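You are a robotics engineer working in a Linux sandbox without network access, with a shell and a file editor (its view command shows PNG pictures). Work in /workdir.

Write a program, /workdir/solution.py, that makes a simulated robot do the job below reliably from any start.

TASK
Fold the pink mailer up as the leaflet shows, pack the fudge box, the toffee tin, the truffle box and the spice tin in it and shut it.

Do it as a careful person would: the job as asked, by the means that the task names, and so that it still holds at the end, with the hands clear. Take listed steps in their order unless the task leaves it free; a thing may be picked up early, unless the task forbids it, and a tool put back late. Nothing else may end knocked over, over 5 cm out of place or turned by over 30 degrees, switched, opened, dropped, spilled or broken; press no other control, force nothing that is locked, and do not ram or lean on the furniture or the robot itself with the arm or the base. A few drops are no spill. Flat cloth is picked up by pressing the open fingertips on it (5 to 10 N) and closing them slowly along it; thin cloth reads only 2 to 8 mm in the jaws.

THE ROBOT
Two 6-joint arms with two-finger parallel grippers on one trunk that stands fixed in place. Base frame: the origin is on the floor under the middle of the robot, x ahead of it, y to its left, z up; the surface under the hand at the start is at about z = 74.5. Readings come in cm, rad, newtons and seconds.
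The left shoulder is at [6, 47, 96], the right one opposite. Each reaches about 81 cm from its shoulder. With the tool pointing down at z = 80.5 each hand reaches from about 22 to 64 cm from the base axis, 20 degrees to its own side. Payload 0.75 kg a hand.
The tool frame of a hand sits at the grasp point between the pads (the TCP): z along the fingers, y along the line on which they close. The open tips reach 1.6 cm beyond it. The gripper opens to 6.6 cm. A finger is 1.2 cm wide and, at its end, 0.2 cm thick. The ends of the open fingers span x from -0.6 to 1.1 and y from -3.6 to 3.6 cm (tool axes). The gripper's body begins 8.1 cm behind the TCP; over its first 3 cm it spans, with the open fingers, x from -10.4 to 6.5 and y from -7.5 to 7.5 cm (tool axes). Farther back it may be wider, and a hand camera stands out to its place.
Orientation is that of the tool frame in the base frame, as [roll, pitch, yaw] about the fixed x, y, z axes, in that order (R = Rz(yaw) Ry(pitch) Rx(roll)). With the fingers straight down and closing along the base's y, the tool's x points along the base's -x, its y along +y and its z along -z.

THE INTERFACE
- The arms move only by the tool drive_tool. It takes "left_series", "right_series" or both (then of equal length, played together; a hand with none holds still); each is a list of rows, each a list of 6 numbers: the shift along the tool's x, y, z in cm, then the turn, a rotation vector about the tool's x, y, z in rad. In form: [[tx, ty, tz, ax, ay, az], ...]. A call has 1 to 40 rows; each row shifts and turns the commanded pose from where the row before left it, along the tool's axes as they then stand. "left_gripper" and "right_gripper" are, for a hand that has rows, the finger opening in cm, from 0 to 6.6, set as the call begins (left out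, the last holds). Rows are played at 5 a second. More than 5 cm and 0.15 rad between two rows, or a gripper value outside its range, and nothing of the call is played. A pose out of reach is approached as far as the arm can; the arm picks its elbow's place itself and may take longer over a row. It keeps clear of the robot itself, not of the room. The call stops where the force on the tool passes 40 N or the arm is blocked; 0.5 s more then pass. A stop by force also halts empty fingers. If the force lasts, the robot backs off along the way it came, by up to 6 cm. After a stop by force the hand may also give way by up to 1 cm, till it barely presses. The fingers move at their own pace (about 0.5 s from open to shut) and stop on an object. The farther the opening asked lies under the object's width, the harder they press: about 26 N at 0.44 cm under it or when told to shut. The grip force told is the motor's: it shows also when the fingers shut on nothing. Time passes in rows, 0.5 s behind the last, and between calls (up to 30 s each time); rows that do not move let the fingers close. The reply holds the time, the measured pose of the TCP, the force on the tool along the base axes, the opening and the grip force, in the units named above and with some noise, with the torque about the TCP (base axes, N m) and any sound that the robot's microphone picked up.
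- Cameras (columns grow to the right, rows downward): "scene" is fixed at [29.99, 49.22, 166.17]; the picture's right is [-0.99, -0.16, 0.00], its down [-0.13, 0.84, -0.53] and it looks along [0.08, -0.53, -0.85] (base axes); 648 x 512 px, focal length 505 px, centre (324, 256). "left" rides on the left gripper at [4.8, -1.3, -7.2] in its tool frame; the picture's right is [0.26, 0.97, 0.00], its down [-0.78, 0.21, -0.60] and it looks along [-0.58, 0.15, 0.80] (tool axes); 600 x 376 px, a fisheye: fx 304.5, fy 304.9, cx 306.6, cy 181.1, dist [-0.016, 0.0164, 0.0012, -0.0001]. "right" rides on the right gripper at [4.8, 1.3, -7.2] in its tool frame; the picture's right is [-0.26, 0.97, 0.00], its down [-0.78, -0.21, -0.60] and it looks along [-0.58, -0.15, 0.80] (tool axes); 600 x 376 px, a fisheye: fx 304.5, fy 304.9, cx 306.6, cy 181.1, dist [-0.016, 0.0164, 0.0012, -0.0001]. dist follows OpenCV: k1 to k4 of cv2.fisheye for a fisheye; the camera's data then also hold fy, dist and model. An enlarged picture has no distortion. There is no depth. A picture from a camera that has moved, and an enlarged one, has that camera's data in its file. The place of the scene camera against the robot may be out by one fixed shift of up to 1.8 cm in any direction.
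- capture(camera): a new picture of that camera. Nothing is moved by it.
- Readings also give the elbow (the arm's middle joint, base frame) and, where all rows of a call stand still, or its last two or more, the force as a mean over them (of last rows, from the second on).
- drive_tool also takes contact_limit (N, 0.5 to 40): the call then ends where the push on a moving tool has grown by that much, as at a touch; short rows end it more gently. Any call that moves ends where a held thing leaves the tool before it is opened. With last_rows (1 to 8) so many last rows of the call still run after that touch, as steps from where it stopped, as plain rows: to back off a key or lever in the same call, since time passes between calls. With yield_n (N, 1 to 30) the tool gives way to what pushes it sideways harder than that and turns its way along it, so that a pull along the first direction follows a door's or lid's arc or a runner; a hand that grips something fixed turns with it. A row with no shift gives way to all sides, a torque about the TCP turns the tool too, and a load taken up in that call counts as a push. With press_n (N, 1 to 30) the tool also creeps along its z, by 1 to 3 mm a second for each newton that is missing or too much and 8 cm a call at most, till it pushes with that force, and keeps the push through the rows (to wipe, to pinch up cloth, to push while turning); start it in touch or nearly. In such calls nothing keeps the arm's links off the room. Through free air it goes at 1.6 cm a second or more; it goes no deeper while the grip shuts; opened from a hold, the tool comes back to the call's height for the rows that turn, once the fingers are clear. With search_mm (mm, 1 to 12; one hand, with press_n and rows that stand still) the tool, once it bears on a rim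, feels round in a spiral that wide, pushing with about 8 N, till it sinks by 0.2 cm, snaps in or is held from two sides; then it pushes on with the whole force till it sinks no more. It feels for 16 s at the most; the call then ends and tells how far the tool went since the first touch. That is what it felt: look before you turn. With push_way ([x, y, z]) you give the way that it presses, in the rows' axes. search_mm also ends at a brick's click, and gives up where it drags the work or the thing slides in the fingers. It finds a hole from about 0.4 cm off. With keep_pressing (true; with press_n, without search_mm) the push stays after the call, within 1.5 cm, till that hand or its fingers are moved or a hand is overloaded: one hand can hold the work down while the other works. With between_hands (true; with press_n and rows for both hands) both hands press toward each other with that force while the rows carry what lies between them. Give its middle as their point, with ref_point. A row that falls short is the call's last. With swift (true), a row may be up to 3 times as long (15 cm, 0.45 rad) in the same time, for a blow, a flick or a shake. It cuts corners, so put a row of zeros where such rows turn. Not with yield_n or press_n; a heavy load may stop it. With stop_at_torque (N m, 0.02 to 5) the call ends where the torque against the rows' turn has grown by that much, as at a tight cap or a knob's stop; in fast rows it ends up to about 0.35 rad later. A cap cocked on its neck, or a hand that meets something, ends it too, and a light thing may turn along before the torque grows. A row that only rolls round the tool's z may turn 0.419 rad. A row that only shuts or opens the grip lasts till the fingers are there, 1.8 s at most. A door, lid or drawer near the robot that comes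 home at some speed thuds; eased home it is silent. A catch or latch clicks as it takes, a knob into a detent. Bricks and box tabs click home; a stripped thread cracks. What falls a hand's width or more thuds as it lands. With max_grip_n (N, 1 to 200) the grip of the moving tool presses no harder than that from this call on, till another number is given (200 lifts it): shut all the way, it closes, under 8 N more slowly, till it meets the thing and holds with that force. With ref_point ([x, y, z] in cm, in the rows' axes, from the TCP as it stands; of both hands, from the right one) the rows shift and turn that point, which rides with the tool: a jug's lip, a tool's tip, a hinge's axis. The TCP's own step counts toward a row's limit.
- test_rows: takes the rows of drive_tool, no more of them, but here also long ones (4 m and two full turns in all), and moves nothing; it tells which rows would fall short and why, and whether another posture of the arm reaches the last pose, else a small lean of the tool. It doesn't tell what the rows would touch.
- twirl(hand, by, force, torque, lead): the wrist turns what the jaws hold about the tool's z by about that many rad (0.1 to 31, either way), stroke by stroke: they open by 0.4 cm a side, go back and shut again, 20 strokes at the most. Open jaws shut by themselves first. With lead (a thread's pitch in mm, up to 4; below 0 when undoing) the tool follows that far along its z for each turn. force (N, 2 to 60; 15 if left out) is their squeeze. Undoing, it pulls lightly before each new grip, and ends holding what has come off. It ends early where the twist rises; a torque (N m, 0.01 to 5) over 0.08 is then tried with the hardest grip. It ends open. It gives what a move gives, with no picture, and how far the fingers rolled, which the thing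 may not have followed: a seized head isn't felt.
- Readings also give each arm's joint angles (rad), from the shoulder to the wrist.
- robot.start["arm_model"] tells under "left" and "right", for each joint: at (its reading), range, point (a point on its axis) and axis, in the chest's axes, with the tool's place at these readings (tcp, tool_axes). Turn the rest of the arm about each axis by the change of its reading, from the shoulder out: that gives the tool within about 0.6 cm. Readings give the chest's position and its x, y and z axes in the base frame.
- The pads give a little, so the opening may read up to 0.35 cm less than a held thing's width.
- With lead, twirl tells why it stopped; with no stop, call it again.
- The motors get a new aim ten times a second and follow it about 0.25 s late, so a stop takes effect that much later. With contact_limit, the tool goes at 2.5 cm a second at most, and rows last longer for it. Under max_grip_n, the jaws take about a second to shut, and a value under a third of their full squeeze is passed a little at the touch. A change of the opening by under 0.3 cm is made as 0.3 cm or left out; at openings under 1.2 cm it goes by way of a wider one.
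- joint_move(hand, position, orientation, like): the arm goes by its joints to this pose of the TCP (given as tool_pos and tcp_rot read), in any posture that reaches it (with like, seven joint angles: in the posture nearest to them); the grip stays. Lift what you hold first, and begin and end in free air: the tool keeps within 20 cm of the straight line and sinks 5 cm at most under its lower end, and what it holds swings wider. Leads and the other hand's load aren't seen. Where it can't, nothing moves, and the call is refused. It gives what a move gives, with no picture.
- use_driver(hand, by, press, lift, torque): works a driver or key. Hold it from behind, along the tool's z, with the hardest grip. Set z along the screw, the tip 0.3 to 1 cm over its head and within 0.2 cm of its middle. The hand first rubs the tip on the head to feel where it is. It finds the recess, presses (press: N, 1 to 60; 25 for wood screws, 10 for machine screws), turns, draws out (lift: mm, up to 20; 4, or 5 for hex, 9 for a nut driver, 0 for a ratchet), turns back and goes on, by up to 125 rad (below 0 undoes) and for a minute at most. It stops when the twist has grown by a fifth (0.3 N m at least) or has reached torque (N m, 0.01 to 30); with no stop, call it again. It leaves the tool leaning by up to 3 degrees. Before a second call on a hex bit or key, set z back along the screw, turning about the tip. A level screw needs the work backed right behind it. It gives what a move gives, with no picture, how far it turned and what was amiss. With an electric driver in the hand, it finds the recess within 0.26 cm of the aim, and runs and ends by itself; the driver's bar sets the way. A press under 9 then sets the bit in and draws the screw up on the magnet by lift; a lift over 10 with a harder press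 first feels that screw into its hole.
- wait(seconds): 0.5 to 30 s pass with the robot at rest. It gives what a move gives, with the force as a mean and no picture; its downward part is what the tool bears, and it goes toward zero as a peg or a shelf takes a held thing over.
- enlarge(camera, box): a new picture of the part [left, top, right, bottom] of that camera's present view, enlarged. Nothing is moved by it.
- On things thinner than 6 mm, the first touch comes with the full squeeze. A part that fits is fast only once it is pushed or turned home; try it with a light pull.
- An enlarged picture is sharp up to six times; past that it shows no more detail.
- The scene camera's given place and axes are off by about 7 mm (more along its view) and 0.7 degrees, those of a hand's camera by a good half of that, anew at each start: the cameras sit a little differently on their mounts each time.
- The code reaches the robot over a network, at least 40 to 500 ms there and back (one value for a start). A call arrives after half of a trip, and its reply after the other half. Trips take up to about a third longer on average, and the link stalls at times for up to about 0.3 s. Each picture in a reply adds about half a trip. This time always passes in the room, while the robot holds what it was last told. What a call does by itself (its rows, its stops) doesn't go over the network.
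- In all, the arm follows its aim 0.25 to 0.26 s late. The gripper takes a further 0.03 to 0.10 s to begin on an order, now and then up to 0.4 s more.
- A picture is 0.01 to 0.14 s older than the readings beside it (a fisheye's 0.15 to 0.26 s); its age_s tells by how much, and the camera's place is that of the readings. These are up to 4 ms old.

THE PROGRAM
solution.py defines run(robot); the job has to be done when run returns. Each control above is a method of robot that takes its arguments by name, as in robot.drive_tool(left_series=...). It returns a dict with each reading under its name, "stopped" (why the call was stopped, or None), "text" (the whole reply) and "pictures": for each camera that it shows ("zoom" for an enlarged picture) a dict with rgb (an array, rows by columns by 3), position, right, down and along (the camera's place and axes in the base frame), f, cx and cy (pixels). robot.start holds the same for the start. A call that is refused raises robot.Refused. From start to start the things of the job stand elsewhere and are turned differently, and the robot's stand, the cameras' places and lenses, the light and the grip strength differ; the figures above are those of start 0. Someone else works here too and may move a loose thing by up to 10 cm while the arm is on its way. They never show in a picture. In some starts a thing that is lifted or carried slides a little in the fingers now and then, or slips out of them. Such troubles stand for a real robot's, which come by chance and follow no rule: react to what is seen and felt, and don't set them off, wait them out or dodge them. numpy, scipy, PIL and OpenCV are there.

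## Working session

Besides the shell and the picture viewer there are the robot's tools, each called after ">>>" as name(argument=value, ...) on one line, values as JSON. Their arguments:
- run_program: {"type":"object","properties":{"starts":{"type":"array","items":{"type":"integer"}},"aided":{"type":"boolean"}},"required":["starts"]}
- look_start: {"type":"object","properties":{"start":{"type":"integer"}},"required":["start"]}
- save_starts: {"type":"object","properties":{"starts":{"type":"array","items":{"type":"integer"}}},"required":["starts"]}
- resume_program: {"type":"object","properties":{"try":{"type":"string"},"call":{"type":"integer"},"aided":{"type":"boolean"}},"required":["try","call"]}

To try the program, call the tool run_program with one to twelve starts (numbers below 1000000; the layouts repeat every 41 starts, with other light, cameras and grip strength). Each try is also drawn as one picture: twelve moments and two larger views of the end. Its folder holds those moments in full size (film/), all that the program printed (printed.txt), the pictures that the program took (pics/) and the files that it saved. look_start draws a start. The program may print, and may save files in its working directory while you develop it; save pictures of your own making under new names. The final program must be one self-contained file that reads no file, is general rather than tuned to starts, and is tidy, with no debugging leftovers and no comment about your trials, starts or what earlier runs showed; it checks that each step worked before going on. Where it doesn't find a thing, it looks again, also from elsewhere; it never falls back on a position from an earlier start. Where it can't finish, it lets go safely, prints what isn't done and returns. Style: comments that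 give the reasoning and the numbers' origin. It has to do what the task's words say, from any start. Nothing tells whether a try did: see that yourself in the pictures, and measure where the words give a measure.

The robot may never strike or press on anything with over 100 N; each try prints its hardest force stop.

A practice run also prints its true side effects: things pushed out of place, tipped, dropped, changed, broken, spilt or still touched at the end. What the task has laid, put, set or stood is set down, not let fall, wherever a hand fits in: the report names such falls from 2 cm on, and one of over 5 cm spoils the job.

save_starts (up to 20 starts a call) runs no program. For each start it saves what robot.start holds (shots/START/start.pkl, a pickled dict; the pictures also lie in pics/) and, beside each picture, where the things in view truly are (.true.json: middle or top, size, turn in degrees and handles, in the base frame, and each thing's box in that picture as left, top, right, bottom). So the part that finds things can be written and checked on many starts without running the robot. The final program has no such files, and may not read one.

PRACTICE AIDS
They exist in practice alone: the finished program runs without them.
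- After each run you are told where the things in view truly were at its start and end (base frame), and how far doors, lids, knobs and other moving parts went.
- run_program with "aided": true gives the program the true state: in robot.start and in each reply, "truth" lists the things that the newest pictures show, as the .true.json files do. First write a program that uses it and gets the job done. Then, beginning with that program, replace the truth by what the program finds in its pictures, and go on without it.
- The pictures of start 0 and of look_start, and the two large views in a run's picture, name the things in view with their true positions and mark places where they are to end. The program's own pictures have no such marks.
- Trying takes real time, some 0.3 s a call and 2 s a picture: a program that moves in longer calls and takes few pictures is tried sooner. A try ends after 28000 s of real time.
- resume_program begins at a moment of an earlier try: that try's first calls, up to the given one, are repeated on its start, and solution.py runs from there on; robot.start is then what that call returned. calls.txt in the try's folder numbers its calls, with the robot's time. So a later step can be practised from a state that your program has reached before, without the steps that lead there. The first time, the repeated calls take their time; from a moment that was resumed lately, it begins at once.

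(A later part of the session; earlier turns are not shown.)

```bash
cd /workdir && for k in 12 0 7 9; do echo == $k; grep -v "^ *[0-9]* \(follow\|push\|carry\|set_grip\|let_go\)" runs/132_start$k/printed.txt | cut -c1-170 | sed -n 4,32p; done
```

```text
== 12
scan 4 [0.1 0.3] [0.1 0.2] [-0.   0.4] [0.2 0.4]
pry 0 l1.4 l0.4 r1.3 r0.5:  45 t93 [25.9,0.0,2]  | 0.71 [ 0.1  0.5 -0.6] 
pry 1 l1.4 l0.5 r1.3 r0.7:  65 t137 [25.9,0.1,1] LW=22 | 0.65  
tilt 2 l1.4 r1.3 r0.5:  78 t174 [25.0,-0.2,4] back=46~ LW=-4 | 0.69 [ 0.   0.5 -0.2] 
drag 0:  85 t194 [35.3,5.1,1]  | 0.67 [ 0.1  0.5 -0.1] 
pry 0 l0.5 l0.3 r0.5 r0.2:  105 t239 [35.3,5.2,1] RF=28 | 0.62  VIS RF=19/28
tilt 1 l0.5 l0.3 r0.5:  117 t270 [35.2,5.3,1] front=10 | 0.68 [ 0.   0.5 -0.1] 
bend_front_plan 2 l0.9 r0.9:  125 t299 [35.5,5.4,0] front=46 | 0.70 [ 0.   0.5 -0.7] 
fold_ear 0 l0.5:  133 t329 [35.5,5.5,0] LB=79 | 0.68  
fold_ear 0 l0.6:  141 t359 [35.6,5.4,-1] front=37 LF=80 | 0.75 [ 0.   0.5 -0.2] 
fold_ear 0 r0.5:  149 t384 [35.7,5.5,0] RB=81 | 0.75  
fold_ear 0 r0.4:  157 t410 [35.7,5.5,0] RF=85 | 0.68  
curl_side 0 l0.9:  171 t446 [37.2,4.4,1] front=49 LI=24 | 0.73  
 174 t450 [37.2,4.4,1] front=49 LI=24 | 0.76  
curl_side 1 l0.8:  188 t486 [37.9,4.3,2]  | 0.75  
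 191 t491 [37.9,4.3,2]  | 0.73  
curl_side 2 l0.8:  205 t527 [38.7,4.2,4]  | 0.74  
 208 t532 [38.7,4.2,4]  | 0.75  
swing_side 3 l0.9:  216 t563 [38.7,4.0,4] front=43 LO=54 | 0.63 [-0.3  0.5 -0.6] VIS LF=74/80
curl_side 0 r1.2:  230 t597 [40.0,5.4,7] front=49 RI=24 | 0.69  VIS RT=13/1 RI=7/24
curl_side 1 r0.9:  244 t632 [40.7,5.8,6]  | 0.64 [ 0.   0.5 -1. ] 
 247 t637 [40.7,5.8,6]  | 0.64 [ 0.   0.5 -1. ] 
curl_side 2 r0.8:  261 t673 [41.3,5.7,4]  | 0.63  VIS RT=13/1 RI=7/25
swing_side 3 r1.0:  269 t700 [41.3,5.7,4] front=42 back=41 RO=55 | 0.66  
 272 t704 [41.3,5.7,4] front=42 back=41 RO=55 | 0.67  
turn 0:  281 t737 [34.2,-0.6,-176] RI=25 | 0.62  
 287 t759 [24.9,-0.5,-179] LF=87 RW=2 | 0.68  VIS RW=-4/2
   NOTE 307 stopped in row 4 (right hand): the held thing left the tool; the comma
 322 t813 [23.5,-0.2,-180] LO=55 LT=32 LI=81 LB=85 | 0.75  VIS LB=78/85
== 0
scan 4 [0.  0.6] [-0.2  0.4] [1.  0.5] [0.3 0.8]
pry 0 l1.1 l0.5 r1.2 r0.7:  46 t82 [33.8,-8.1,-1]  | 0.59  
pry 1 l1.1 l0.6 r1.2 r0.7:  66 t122 [33.9,-8.0,-2]  | 0.56 [0.3 0.5 0.5] 
pry 2 l1.2 l0.7 r1.2 r0.9:  86 t162 [34.1,-7.9,-4] LW=15 | 0.60  
tilt 3 l1.2 r1.2 r0.8:  98 t192 [32.8,-8.1,-1] back=40~ lid=10 LW=-3 | 0.66 [0.4 0.5 0.6] 
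drag 0:  105 t208 [36.1,-1.2,0]  | 0.77  
pry 0 l0.4 l0.2 r0.4 r0.2:  125 t251 [36.2,-1.5,1] LF=25 | 0.66  
tilt 1 l0.4 r0.4 r0.2:  137 t278 [36.1,-1.7,1] front=8 | 0.75  
bend_front_plan 2 l0.8 r0.6:  145 t302 [39.8,-1.9,-17] front=16 | 0.62 [0.3 0.5 0.4] 
drag 3:  152 t320 [37.3,-0.6,-7]  | 0.58  
bend_front_plan 4 l0.6 r0.6:  160 t345 [38.0,-0.9,-3] front=46 | 0.69  
fold_ear 0 l0.4:  168 t370 [38.1,-1.1,-3] LB=83 | 0.66  
fold_ear 0 l0.4:  176 t394 [38.1,-1.2,-3] front=39 LF=79 | 0.72 [0.2 0.5 0. ] 
fold_ear 0 r0.4:  184 t420 [38.1,-1.2,-3] RB=83 | 0.71  
fold_ear 0 r0.5:  192 t443 [38.3,-0.8,-3] RF=84 | 0.75  
curl_side 0 l0.7:  206 t474 [40.4,-1.8,-2] front=49 LI=24 | 0.71  VIS LT=11/1 LI=11/24
curl_side 1 l0.8:  220 t508 [41.9,-2.1,-1] LO=8 | 0.67  
 223 t512 [41.9,-2.1,-1] LO=8 | 0.71  
swing_side 2 l1.0:  231 t539 [41.9,-2.3,-1] front=43 LO=54 | 0.73  
 234 t545 [41.9,-2.3,-1] front=43 LO=54 | 0.74  
curl_side 0 r0.7:  248 t574 [43.8,-1.2,-1] front=49 RI=25 | 0.71  VIS RT=10/1 RI=15/25
curl_side 1 r0.7:  262 t602 [44.6,-1.2,-3] RO=7 | 0.70 [0.2 0.5 0.4] VIS RT=12/1 RI=12/25
swing_side 2 r1.1:  270 t626 [44.7,-0.8,-3] front=43 RO=54 RI=19 | 0.62  
 273 t632 [44.7,-0.8,-3] front=43 RO=54 RI=19 | 0.66  
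   NOTE 276 right handow 4 (row 4: joint 2 at its end (1 is at the shoulder); short by 0.6 cm and 0.0 rad)
turn 0: Trying again: an arm fell short
   NOTE 280 right handow 2 (row 2: joint 2 at its end (1 is at the shoulder); short by 0.9 cm and 0.017 rad)
   anchor left [ -3 -21  -8  14   5 -21] [-2  3  2  1  0 -2]
   anchor right [ -4  43 -12  -7  14  11] [-3 40 -5 -7  6  8]
== 7
scan 8 [-0.4 -0.5] [-0.6  0. ] [-0.5 -0. ] [-0.6 -0.1]
pry 0 l1.6 l0.7 r1.4 r0.7:  51 t87 [27.9,-13.8,6]  | 0.77 [-0.5 -0.3 -0.2] 
pry 1 l1.7 l0.5 r1.5 r0.6:  71 t123 [27.8,-13.9,6] RW=30 | 0.75 [-0.5 -0.2  0.2] 
tilt 2 l1.7 l0.4 r1.4:  84 t154 [26.7,-13.7,3] back=44 lid=6 RW=-4 | 0.72 [-0.5 -0.2 -0.1] 
drag 0:  91 t172 [36.1,4.4,2]  | 0.82  
pry 0 l0.5 l0.3 r0.4 r0.2:  111 t208 [36.1,4.4,2] RF=24 | 0.81 [-0.5 -0.2 -0.1] 
tilt 1 l0.5 l0.3 r0.4:  123 t234 [36.1,4.5,2] front=9 | 0.80 [-0.5 -0.3 -0.1] 
bend_front_plan 2 l0.8 r0.8:  131 t257 [36.5,4.4,0] front=46 | 0.79 [-0.5 -0.2  0.3] 
fold_ear 0 l1.0:  139 t283 [36.5,4.4,0] LB=79 | 0.76 [-0.8 -0.5  0.8] 
fold_ear 0 l0.6:  147 t311 [36.6,4.0,1] front=39 LF=80 | 0.74 [-0.5 -0.2 -0.3] VIS LF=74/80
fold_ear 0 r0.4:  155 t334 [36.7,4.1,1] RB=83 | 0.77 [-0.8 -0.5  0.3] 
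fold_ear 0 r0.4:  163 t355 [36.7,4.1,1] RF=84 | 0.78 [-0.5 -0.3 -0. ] 
curl_side 0 l0.7:  177 t385 [38.6,2.5,2] front=48 LI=24 | 0.74 [-0.6 -0.3 -0.5] 
 180 t388 [38.6,2.5,2] front=48 LI=24 | 0.79 [-0.6 -0.3 -0.4] 
curl_side 1 l0.7:  194 t420 [39.7,2.1,4] LO=6 | 0.79 [-0.6 -0.3 -0.6] 
 197 t427 [39.7,2.1,4] LO=6 | 0.79 [-0.6 -0.2 -0.4] 
curl_side 2 l0.7:  211 t460 [40.8,2.2,6]  | 0.78 [-0.6 -0.3 -0.6] 
 214 t463 [40.8,2.2,6]  | 0.79 [-0.6 -0.3 -0.5] 
swing_side 3 l0.9:  223 t495 [40.8,2.1,6] front=41 LO=55 | 0.72 [-0.6 -0.4 -0.2] 
 226 t503 [40.8,2.1,6] front=41 LO=55 | 0.71 [-0.6 -0.3 -0.5] 
curl_side 0 r0.7:  240 t536 [42.3,3.5,7] front=48 RI=24 | 0.75 [-0.6 -0.3 -0.6] 
 243 t539 [42.3,3.5,7] front=48 RI=24 | 0.77 [-0.6 -0.4 -0.7] 
curl_side 1 r0.7:  257 t571 [43.0,3.5,6] RO=6 | 0.77 [-0.5 -0.3 -0.5] 
 260 t574 [43.0,3.5,6] RO=6 | 0.78 [-0.5 -0.3 -0.5] 
curl_side 2 r0.7:  274 t604 [43.9,3.4,5] RT=1 RI=25 | 0.75 [-0.6 -0.3 -0.4] 
 277 t608 [43.9,3.4,5] RT=1 RI=25 | 0.74 [-0.6 -0.3 -0.4] 
swing_side 3 r1.0:  286 t641 [43.9,3.4,5] front=41 RO=55 | 0.70 [-0.6 -0.3  0.3] 
 289 t644 [43.9,3.4,5] front=41 RO=55 | 0.72 [-0.6 -0.3  0.3] 
turn 0:  298 t672 [35.4,-1.1,-168] front=48 | 0.75 [-0.6 -0.3  0.1] 
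== 9
scan 4 [ 0.6 -0.5] [ 0.4 -0.1] [-0.3 -0.8] [-0.8 -0.2]
    ? left card 1.4@9/9 fixed 4.8@1/39 joint -2.6@1/2 other 23.3@9/0 hold [  2.  -17.5   0.3] [0.4]
    ? left card 4.5@1/14 fixed 8.7@4/39 joint -1.8@1/2 other 4.8@5/0 hold [17.6  0.   0.3] [0.2]
    ? right card 4.4@1/1 fixed 5.8@4/24 joint 5.3@4/2 other 9.7@2/0 hold [14.   3.   0.3] [21.7]
pry 0 l30.2 l24.9 r1.4 r21.7: Trying again: no room for the move
 32 t59 [34.6,-11.1,-12]  | 0.19 [-14.2  11.9  -7.3] VIS RW=36/0
    ? left card 4.5@1/14 fixed 8.6@4/39 joint -1.8@1/2 other 4.8@5/0 hold [17.6  0.   0.3] [0.2]
    ? right card 4.5@1/1 fixed 5.8@4/24 joint 5.3@4/2 other 9.7@2/0 hold [14.   3.   0.3] [21.7]
    ? left card 1.4@9/9 fixed 4.8@1/39 joint -2.6@1/2 other 23.3@9/0 hold [  2.  -17.5   0.3] [0.4]
    ? left card 3.8@1/14 fixed 9.7@4/0 joint -1.8@0/3 other 6.5@5/0 hold [17.6 -3.   0.3] [0.3]
    ? right card 3.6@1/1 fixed 6.8@1/38 joint 4.2@2/2 other 8.6@2/0 hold [14.   3.   0.3] [21.7]
pry 1 l30.2 l25.0 r1.4 r21.7: Trying again: no room for the move
 39 t71 [34.6,-11.1,-12]  | 0.21 [-13.9  11.4  -6. ] VIS RW=39/0
   NOTE 41 left hand w 6 (row 6: joint 2 at its end (1 is at the shoulder); short by 1.9 cm and 0.035 rad)
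pry 2 l30.2 l24.8 r1.4 r1.7: Trying again: an arm fell short
   anchor left [ -2  14  14  21  -3 -18] [ -2  15   5  17  -1 -10]
   anchor right [  7  -7  -2   1 -16   1] [ 1  3  0  0 -7  0]
 50 t94 [31.9,-9.1,-7]  | 0.71  
pry 3 l1.4 l0.5 r1.3 r0.7:  70 t137 [32.0,-9.0,-9]  | 0.69  
pry 4 l2.5 l1.0 r1.4 r0.8:  90 t177 [30.6,-8.3,1] RW=21 | 0.79  
tilt 5 l1.1 l0.4 r1.3:  103 t211 [29.0,-7.9,-3] back=36~ lid=15 RW=-4 | 0.73  
drag 0:  110 t230 [36.1,-9.5,0]  | 0.68  
pry 0 l0.4 l0.2 r0.5 r0.3:  130 t272 [36.1,-9.5,1] LF=28 | 0.76  
tilt 1 l0.4 r0.5 r0.3:  142 t300 [36.1,-9.6,1] front=9 | 0.77  
bend_front_plan 2 l0.6 r0.8:  150 t324 [36.3,-9.5,-1] front=45 | 0.70  
fold_ear 0 l0.4:  158 t351 [36.4,-9.6,-1] LB=82 | 0.63  
fold_ear 0 l0.4:  166 t376 [36.4,-9.6,-1] front=39 LF=80 | 0.65  
fold_ear 0 r0.5:  174 t409 [36.3,-9.5,-1] RB=83 | 0.74 [-0.2 -0.5 -0.8] 
fold_ear 0 r0.7:  182 t431 [36.6,-9.1,-1] RF=82 | 0.75  
```

```bash
cd /workdir && cat src/1_geometry.py | sed -n 1,400p | grep -n -A60 "^# .*mailer" | head -150; ls runs/132_start12/pics | tail -60 | tr '\n' ' '
```

```text
195:# ------------------------------------------------------------------------------- the mailer
196-
197-# The flat blank, measured in pictures from above. Its frame lies in the middle of the floor's
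198-# underside: u toward the lid, v to the left, w up. A panel has a parent, a point of its crease,
199-# the direction in which it extends from the crease, and an outline; it folds upward.
200-CARD = 0.3
201-HALF_DEPTH, WALL_HEIGHT, LID_LENGTH = 5.65, 5.85, 10.92
202-LID_ROOT = HALF_DEPTH + WALL_HEIGHT
203-FLAP_ROOT = LID_ROOT + LID_LENGTH
204-
205-
206-def on_side(side, part):
207-    return ('left ' if side > 0 else 'right ') + part
208-
209-
210-def cut_blank():
211-    def mirrored(outline):
212-        return [(u, -v) for u, v in outline[::-1]]
213-
214-    ear = [(6.0, 9.0), (11.27, 9.0), (11.09, 11.77), (9.69, 14.23), (6.4, 14.23), (6.0, 13.83)]
215-    middle = {
216-        'floor': (None, 0, 0, [(5.65, 9.3), (-5.65, 9.3)]),
217-        'front': ('floor', -HALF_DEPTH, -1, [(-5.65, 9), (-11.48, 9), (-11.48, 1.05), (-10.74, 0.74), (-10.43, 0.01)]),
218-        'back': ('floor', HALF_DEPTH, 1, [(11.5, 9.0), (5.65, 9.0)]),
219-        'lid': ('back', LID_ROOT, 1, [(22.42, 8.15), (11.5, 8.15)]),
220-        'flap': ('lid', FLAP_ROOT, 1, [(27.65, 5.6), (27.48, 6.4), (27, 7.1), (26.3, 7.57), (25.5, 7.73), (22.42, 7.73)])}
221-    lateral = {
222-        'outer': ('floor', 9.3, [(-5.65, 9.3), (5.65, 9.3), (5.82, 9.9), (5.82, 15.1), (-5.82, 15.1), (-5.82, 9.9)]),
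223-        'top': ('outer', 15.1, [(-5.4, 15.1), (5.4, 15.1), (5.37, 15.8), (-5.37, 15.8)]),
224-        'inner': ('top', 15.8, [(-5.37, 15.8), (5.37, 15.8), (5.08, 21.35), (-5.08, 21.35)]),
225-        'back ear': ('back', 9.0, ear),
226-        'front ear': ('front', 9.0, [(-u, v) for u, v in ear[::-1]]),
227-        'wing': ('lid', 8.15, [(11.75, 8.15), (21.75, 8.15), (20.08, 13.05), (16.4, 13.05), (15.0, 12.25),
228-                               (13.8, 11.4), (12.9, 10.57), (12.25, 9.75), (11.85, 8.93)])}
229-    panels = {name: (parent, u * X, way * X, np.array(half + mirrored(half)))
230-              for name, (parent, u, way, half) in middle.items()}
231-    for side, (name, (parent, v, outline)) in itertools.product((1, -1), lateral.items()):
232-        panels[on_side(side, name)] = (on_side(side, parent) if parent in lateral else parent, side * v * Y, side * Y,
233-                                       np.array(outline if side > 0 else mirrored(outline)))
234-    return panels
235-
236-
237-PANELS = cut_blank()
238-NAMES = list(PANELS)
239-CREASES = NAMES[1:]
240-PARENT = [NAMES.index(PANELS[name][0] or name) for name in NAMES]
241-CREASE_POINT = np.array([PANELS[name][1] + CARD / 2 * Z for name in NAMES])
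242-CREASE_AXIS = np.array([np.cross(PANELS[name][2], Z) for name in NAMES])
243-PANEL_BOX = np.array([[PANELS[name][3].min(0), PANELS[name][3].max(0)] for name in NAMES])
244-SLOTS = [np.array([(1.8, 8.42), (4.16, 8.42), (4.16, 8.89), (1.8, 8.89)]) * (a, b) for a in (1, -1) for b in (1, -1)]
245-
246-
247-def ancestry():
248-    """[i, j] tells whether the panel i turns with the crease of the panel j."""
249-    moves = np.eye(len(NAMES), dtype=bool)
250-    for i, parent in enumerate(PARENT):
251-        moves[i] |= moves[parent]
252-    return moves
253-
254-
255-def blank_chart():
357_zoom.json 357_zoom.png 359_zoom.json 359_zoom.png 361_zoom.json 361_zoom.png 363_zoom.json 363_zoom.png 365_zoom.json 365_zoom.png 367_zoom.json 367_zoom.png 370_right.json 370_right.png 377_left.json 377_left.png 378_right.json 378_right.png 380_left.json 380_left.png 381_right.json 381_right.png 388_right.json 388_right.png 391_zoom.json 391_zoom.png 393_zoom.json 393_zoom.png 395_zoom.json 395_zoom.png 397_zoom.json 397_zoom.png 399_zoom.json 399_zoom.png 401_zoom.json 401_zoom.png 403_zoom.json 403_zoom.png 405_zoom.json 405_zoom.png 407_zoom.json 407_zoom.png 409_zoom.json 409_zoom.png 411_zoom.json 411_zoom.png 413_zoom.json 413_zoom.png 415_zoom.json 415_zoom.png 417_zoom.json 417_zoom.png 419_zoom.json 419_zoom.png 423_right.json 423_right.png 429_left.json 429_left.png 430_right.json 430_right.png 
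```

```bash
cd /workdir && cat tools/mont.py | head -30; grep -n "follow\|set_grip\|let_go" runs/132_start12/printed.txt | cut -c1-140 | head -14; ls runs/132_start12/pics | grep zoom.png | tr '\n' ' '
```

```text
import sys, cv2, numpy as np, glob, os
# usage: mont.py run cols scale patterns...   (run: 'last' or number)
run=sys.argv[1]; cols=int(sys.argv[2]); sc=float(sys.argv[3])
ds=sorted(glob.glob('/workdir/runs/*'))
d=ds[-1] if run=='last' else [x for x in ds if os.path.basename(x).startswith(run)][-1]
fs=[]
for p in sys.argv[4:]: fs+=sorted(glob.glob(f'{d}/pics/{p}*.png')) or sorted(glob.glob(f'{d}/{p}*.png'))
ims=[]
for f in fs:
    a=cv2.imread(f); a=cv2.resize(a,None,fx=sc,fy=sc,interpolation=cv2.INTER_AREA if sc<1 else cv2.INTER_CUBIC)
    cv2.putText(a,os.path.basename(f)[:-4],(3,14),0,.5,(0,255,0),1); ims.append(a)
rows=[]
for k in range(0,len(ims),cols):
    r=ims[k:k+cols]; h=max(a.shape[0] for a in r)
    rows.append(np.hstack([np.pad(a,((0,h-a.shape[0]),(0,0),(0,0))) for a in r]))
w=max(r.shape[1] for r in rows)
cv2.imwrite('/workdir/pics/a.png',np.vstack([np.pad(r,((0,0),(0,w-r.shape[1]),(0,0))) for r in rows]))
print(d,len(ims))
31:     290 follow r[ 1.5 14.2  5.8]g5.2 [24.8,-0.5,-179] LO=66 LB=83
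32:     292 follow r[ 1.5 11.1  6.4]g5.2 [24.8,-0.5,-179] LO=88 LB=89 LF=89
36:     300 follow r[1.2 9.6 6. ]g5.2 [23.2,-0.5,-180] LO=90 LT=12 LI=45 LB=90 LF=90 LW=-1
37:     302 follow r[1.3 7.6 6.1]g5.2 [23.2,-0.4,-180] LO=90 LT=16 LI=56 LB=90 LF=90 LW=-1
38:     304 follow r[1.3 7.8 4.7]g4.3 [23.2,-0.2,-180] LO=90 LT=11 LI=92 LB=90 LF=90 LW=-1
39:     306 follow r[1.5 8.2 3.1]g3.5 [23.2,-0.2,-180] LO=89 LT=13 LI=132 LB=89 LF=90 LW=-1
41:     309 follow r[1.6 7.9 3.2]g3.4 [23.2,-0.1,-180] LO=88 LT=10 LI=130 LB=89 LF=89 LW=-1
42:     311 follow r[1.5 7.7 2.6]g3.4 [23.2,-0.2,-180] LO=90 LT=10 LI=137 LB=90 LF=90 LW=-1
43:     313 follow r[1.4 8.4 2.3]g2.0 [23.3,-0.5,-180 TILT1] LO=90 LT=33 LI=132 LB=90 LF=90 RB=87
44:     315 follow r[1.6 8.9 0.5]g0.9 [23.3,-0.4,-180] LO=90 LT=59 LI=120 LB=90 LF=90 RB=87
45:     317 set_grip r[1.6 8.9 0.5]g0.9 [23.3,-0.4,-179] LO=90 LT=60 LI=120 LB=90 LF=90 RB=87
46:     319 let_go r[1.2 8.7 0.5]g4.0 [23.5,-0.1,-180] LO=89 LT=45 LI=118 LB=90 LF=90 RB=85
51:     341 follow r[ 1.7 14.2  5.8]g5.2 [24.7,-0.2,-179 TILT1] LF=86
52:     343 follow r[ 1.7 11.1  6.4]g5.2 [24.7,-0.2,-179 TILT1] LF=86
337_zoom.png 339_zoom.png 341_zoom.png 343_zoom.png 346_zoom.png 348_zoom.png 350_zoom.png 352_zoom.png 354_zoom.png 357_zoom.png 359_zoom.png 361_zoom.png 363_zoom.png 365_zoom.png 367_zoom.png 391_zoom.png 393_zoom.png 395_zoom.png 397_zoom.png 399_zoom.png 401_zoom.png 403_zoom.png 405_zoom.png 407_zoom.png 409_zoom.png 411_zoom.png 413_zoom.png 415_zoom.png 417_zoom.png 419_zoom.png # Notes (dev only)
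```

```bash
cd /workdir && tools/py tools/mont.py 132_start12 4 0.5 339_z 346_z 348_z 350_z 352_z 354_z 357_z 359_z 361_z 363_z 365_z 367_z; grep -n -A22 "def roll_in" runs/127_start5/final_used.txt runs/123_start5/final_used.txt 2>/dev/null | cut -c1-220 | head -50
```

```text
/workdir/runs/132_start12 12
runs/127_start5/final_used.txt:1496:    def roll_in(self, arm, side, midway):
runs/127_start5/final_used.txt-1497-        """Raises a side wall, rolls its inner half over the ears and squeezes the tabs into their slots.
runs/127_start5/final_used.txt-1498-
runs/127_start5/final_used.txt-1499-        The inner finger drags the inner wall down while the outer one, leaning on the outer wall, keeps
runs/127_start5/final_used.txt-1500-        that upright; the squeeze comes low down, where it swings the tabs home.
runs/127_start5/final_used.txt-1501-        """
runs/127_start5/final_used.txt-1502-        # The inner fingertip's v and w, tilt, opening, inward push, and the three creases.
runs/127_start5/final_used.txt-1503-        table = np.array([
runs/127_start5/final_used.txt-1504-            (19, 7, 45, 0, 0, 50, 10, 15), (15, 7, 45, 0, 0, 50, 10, 15), (12.5, 7.7, 45, 0, 1, 55, 30, 15), (10, 8.4, 45, 0, 2, 70, 35, 12),
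runs/127_start5/final_used.txt-1505-            (10, 8.4, 45, 3.7, 2, 70, 35, 12), (8, 8.3, 45, 3.7, 3, 90, 35, 12), (6.8, 7.3, 44, 3.7, 4, 90, 50, 15),
runs/127_start5/final_used.txt-1506-            (6.2, 5.9, 30, 3.7, 4, 90, 75, 20), (5.8, 4.5, 14, 3.7, 3, 90, 90, 30), (5.7, 3.3, 3, 3.7, 2, 90, 90, 45),
runs/127_start5/final_used.txt-1507-            (6.4, 2.8, 0, 3, 1, 90, 90, 55), (6.4, 0.9, 0, 3, 1, 90, 90, 65), (8.4, 1.2, 0, 1, 0, 90, 88, 88)])
runs/127_start5/final_used.txt-1508-        v, w, tilts, grips, pushes = table[:, :5].T
runs/127_start5/final_used.txt-1509-        strokes = [Stroke(np.c_[1.6 + 0 * v, side * v, w],
runs/127_start5/final_used.txt-1510-                          [from_front(np.interp(tilt, (10, 32), (last, first)), side * tilt) for tilt in tilts],
runs/127_start5/final_used.txt-1511-                          [tip(side, grip) for grip in grips], grips, np.outer(pushes, -side * Y), 0.01 * abs(last - first))
runs/127_start5/final_used.txt-1512-                   for first in (0, 7, 14, 21, 28) for last in (21, 28, 35)]
runs/127_start5/final_used.txt-1513-        plan = self.plan(arm, strokes, [chain_of(side, row[5:]) for row in table], bare=9.5, beside=self.other(arm).q)
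runs/127_start5/final_used.txt-1514-        self.hopes = chain_of(side, (90, 82, 98))
runs/127_start5/final_used.txt-1515-        self.approach({arm: plan.stroke})
runs/127_start5/final_used.txt-1516-        self.follow({arm: plan.stroke[:4]}, 1)
runs/127_start5/final_used.txt-1517-        midway()
runs/127_start5/final_used.txt-1518-        self.follow({arm: plan.stroke[3:]}, 1)
--
runs/123_start5/final_used.txt:1489:    def roll_in(self, arm, side):
runs/123_start5/final_used.txt-1490-        """Raises a side wall, rolls its inner half over the ears and squeezes the tabs into their slots.
runs/123_start5/final_used.txt-1491-
runs/123_start5/final_used.txt-1492-        The inner finger drags the inner wall down while the outer one, leaning on the outer wall, keeps
runs/123_start5/final_used.txt-1493-        that upright; the squeeze comes low down, where it swings the tabs home.
runs/123_start5/final_used.txt-1494-        """
runs/123_start5/final_used.txt-1495-        # The inner fingertip's v and w, tilt, opening, inward push, and the three creases.
runs/123_start5/final_used.txt-1496-        table = np.array([
runs/123_start5/final_used.txt-1497-            (19, 7, 45, 0, 0, 50, 10, 15), (15, 7, 45, 0, 0, 50, 10, 15), (12.5, 7.7, 45, 0, 1, 55, 30, 15), (10, 8.4, 45, 0, 2, 70, 35, 12),
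runs/123_start5/final_used.txt-1498-            (10, 8.4, 45, 3.7, 2, 70, 35, 12), (8, 8.3, 45, 3.7, 3, 90, 35, 12), (6.8, 7.3, 44, 3.7, 4, 90, 50, 15),
runs/123_start5/final_used.txt-1499-            (6.2, 5.9, 30, 3.7, 4, 90, 75, 20), (5.8, 4.5, 14, 3.7, 3, 90, 90, 30), (5.7, 3.3, 3, 3.7, 2, 90, 90, 45),
runs/123_start5/final_used.txt-1500-            (6.4, 2.8, 0, 3, 1, 90, 90, 55), (6.4, 0.9, 0, 3, 1, 90, 90, 65), (8.4, 1.2, 0, 1, 0, 90, 88, 88)])
runs/123_start5/final_used.txt-1501-        v, w, tilts, grips, pushes = table[:, :5].T
runs/123_start5/final_used.txt-1502-        strokes = [Stroke(np.c_[1.6 + 0 * v, side * v, w],
runs/123_start5/final_used.txt-1503-                          [from_front(np.interp(tilt, (10, 32), (last, first)), side * tilt) for tilt in tilts],
runs/123_start5/final_used.txt-1504-                          [tip(side, grip) for grip in grips], grips, np.outer(pushes, -side * Y), 0.01 * abs(last - first))
runs/123_start5/final_used.txt-1505-                   for first in (0, 7, 14, 21, 28) for last in (21, 28, 35)]
runs/123_start5/final_used.txt-1506-        plan = self.plan(arm, strokes, [chain_of(side, row[5:]) for row in table], bare=9.5, beside=self.other(arm).q)
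runs/123_start5/final_used.txt-1507-        self.hopes = chain_of(side, (90, 82, 98))
runs/123_start5/final_used.txt-1508-        self.approach({arm: plan.stroke})
runs/123_start5/final_used.txt-1509-        self.follow({arm: plan.stroke}, 1)
runs/123_start5/final_used.txt-1510-        self.set_grip([arm], 0, hold=4)
runs/123_start5/final_used.txt-1511-        self.let_go([arm], 4, back=8)
```

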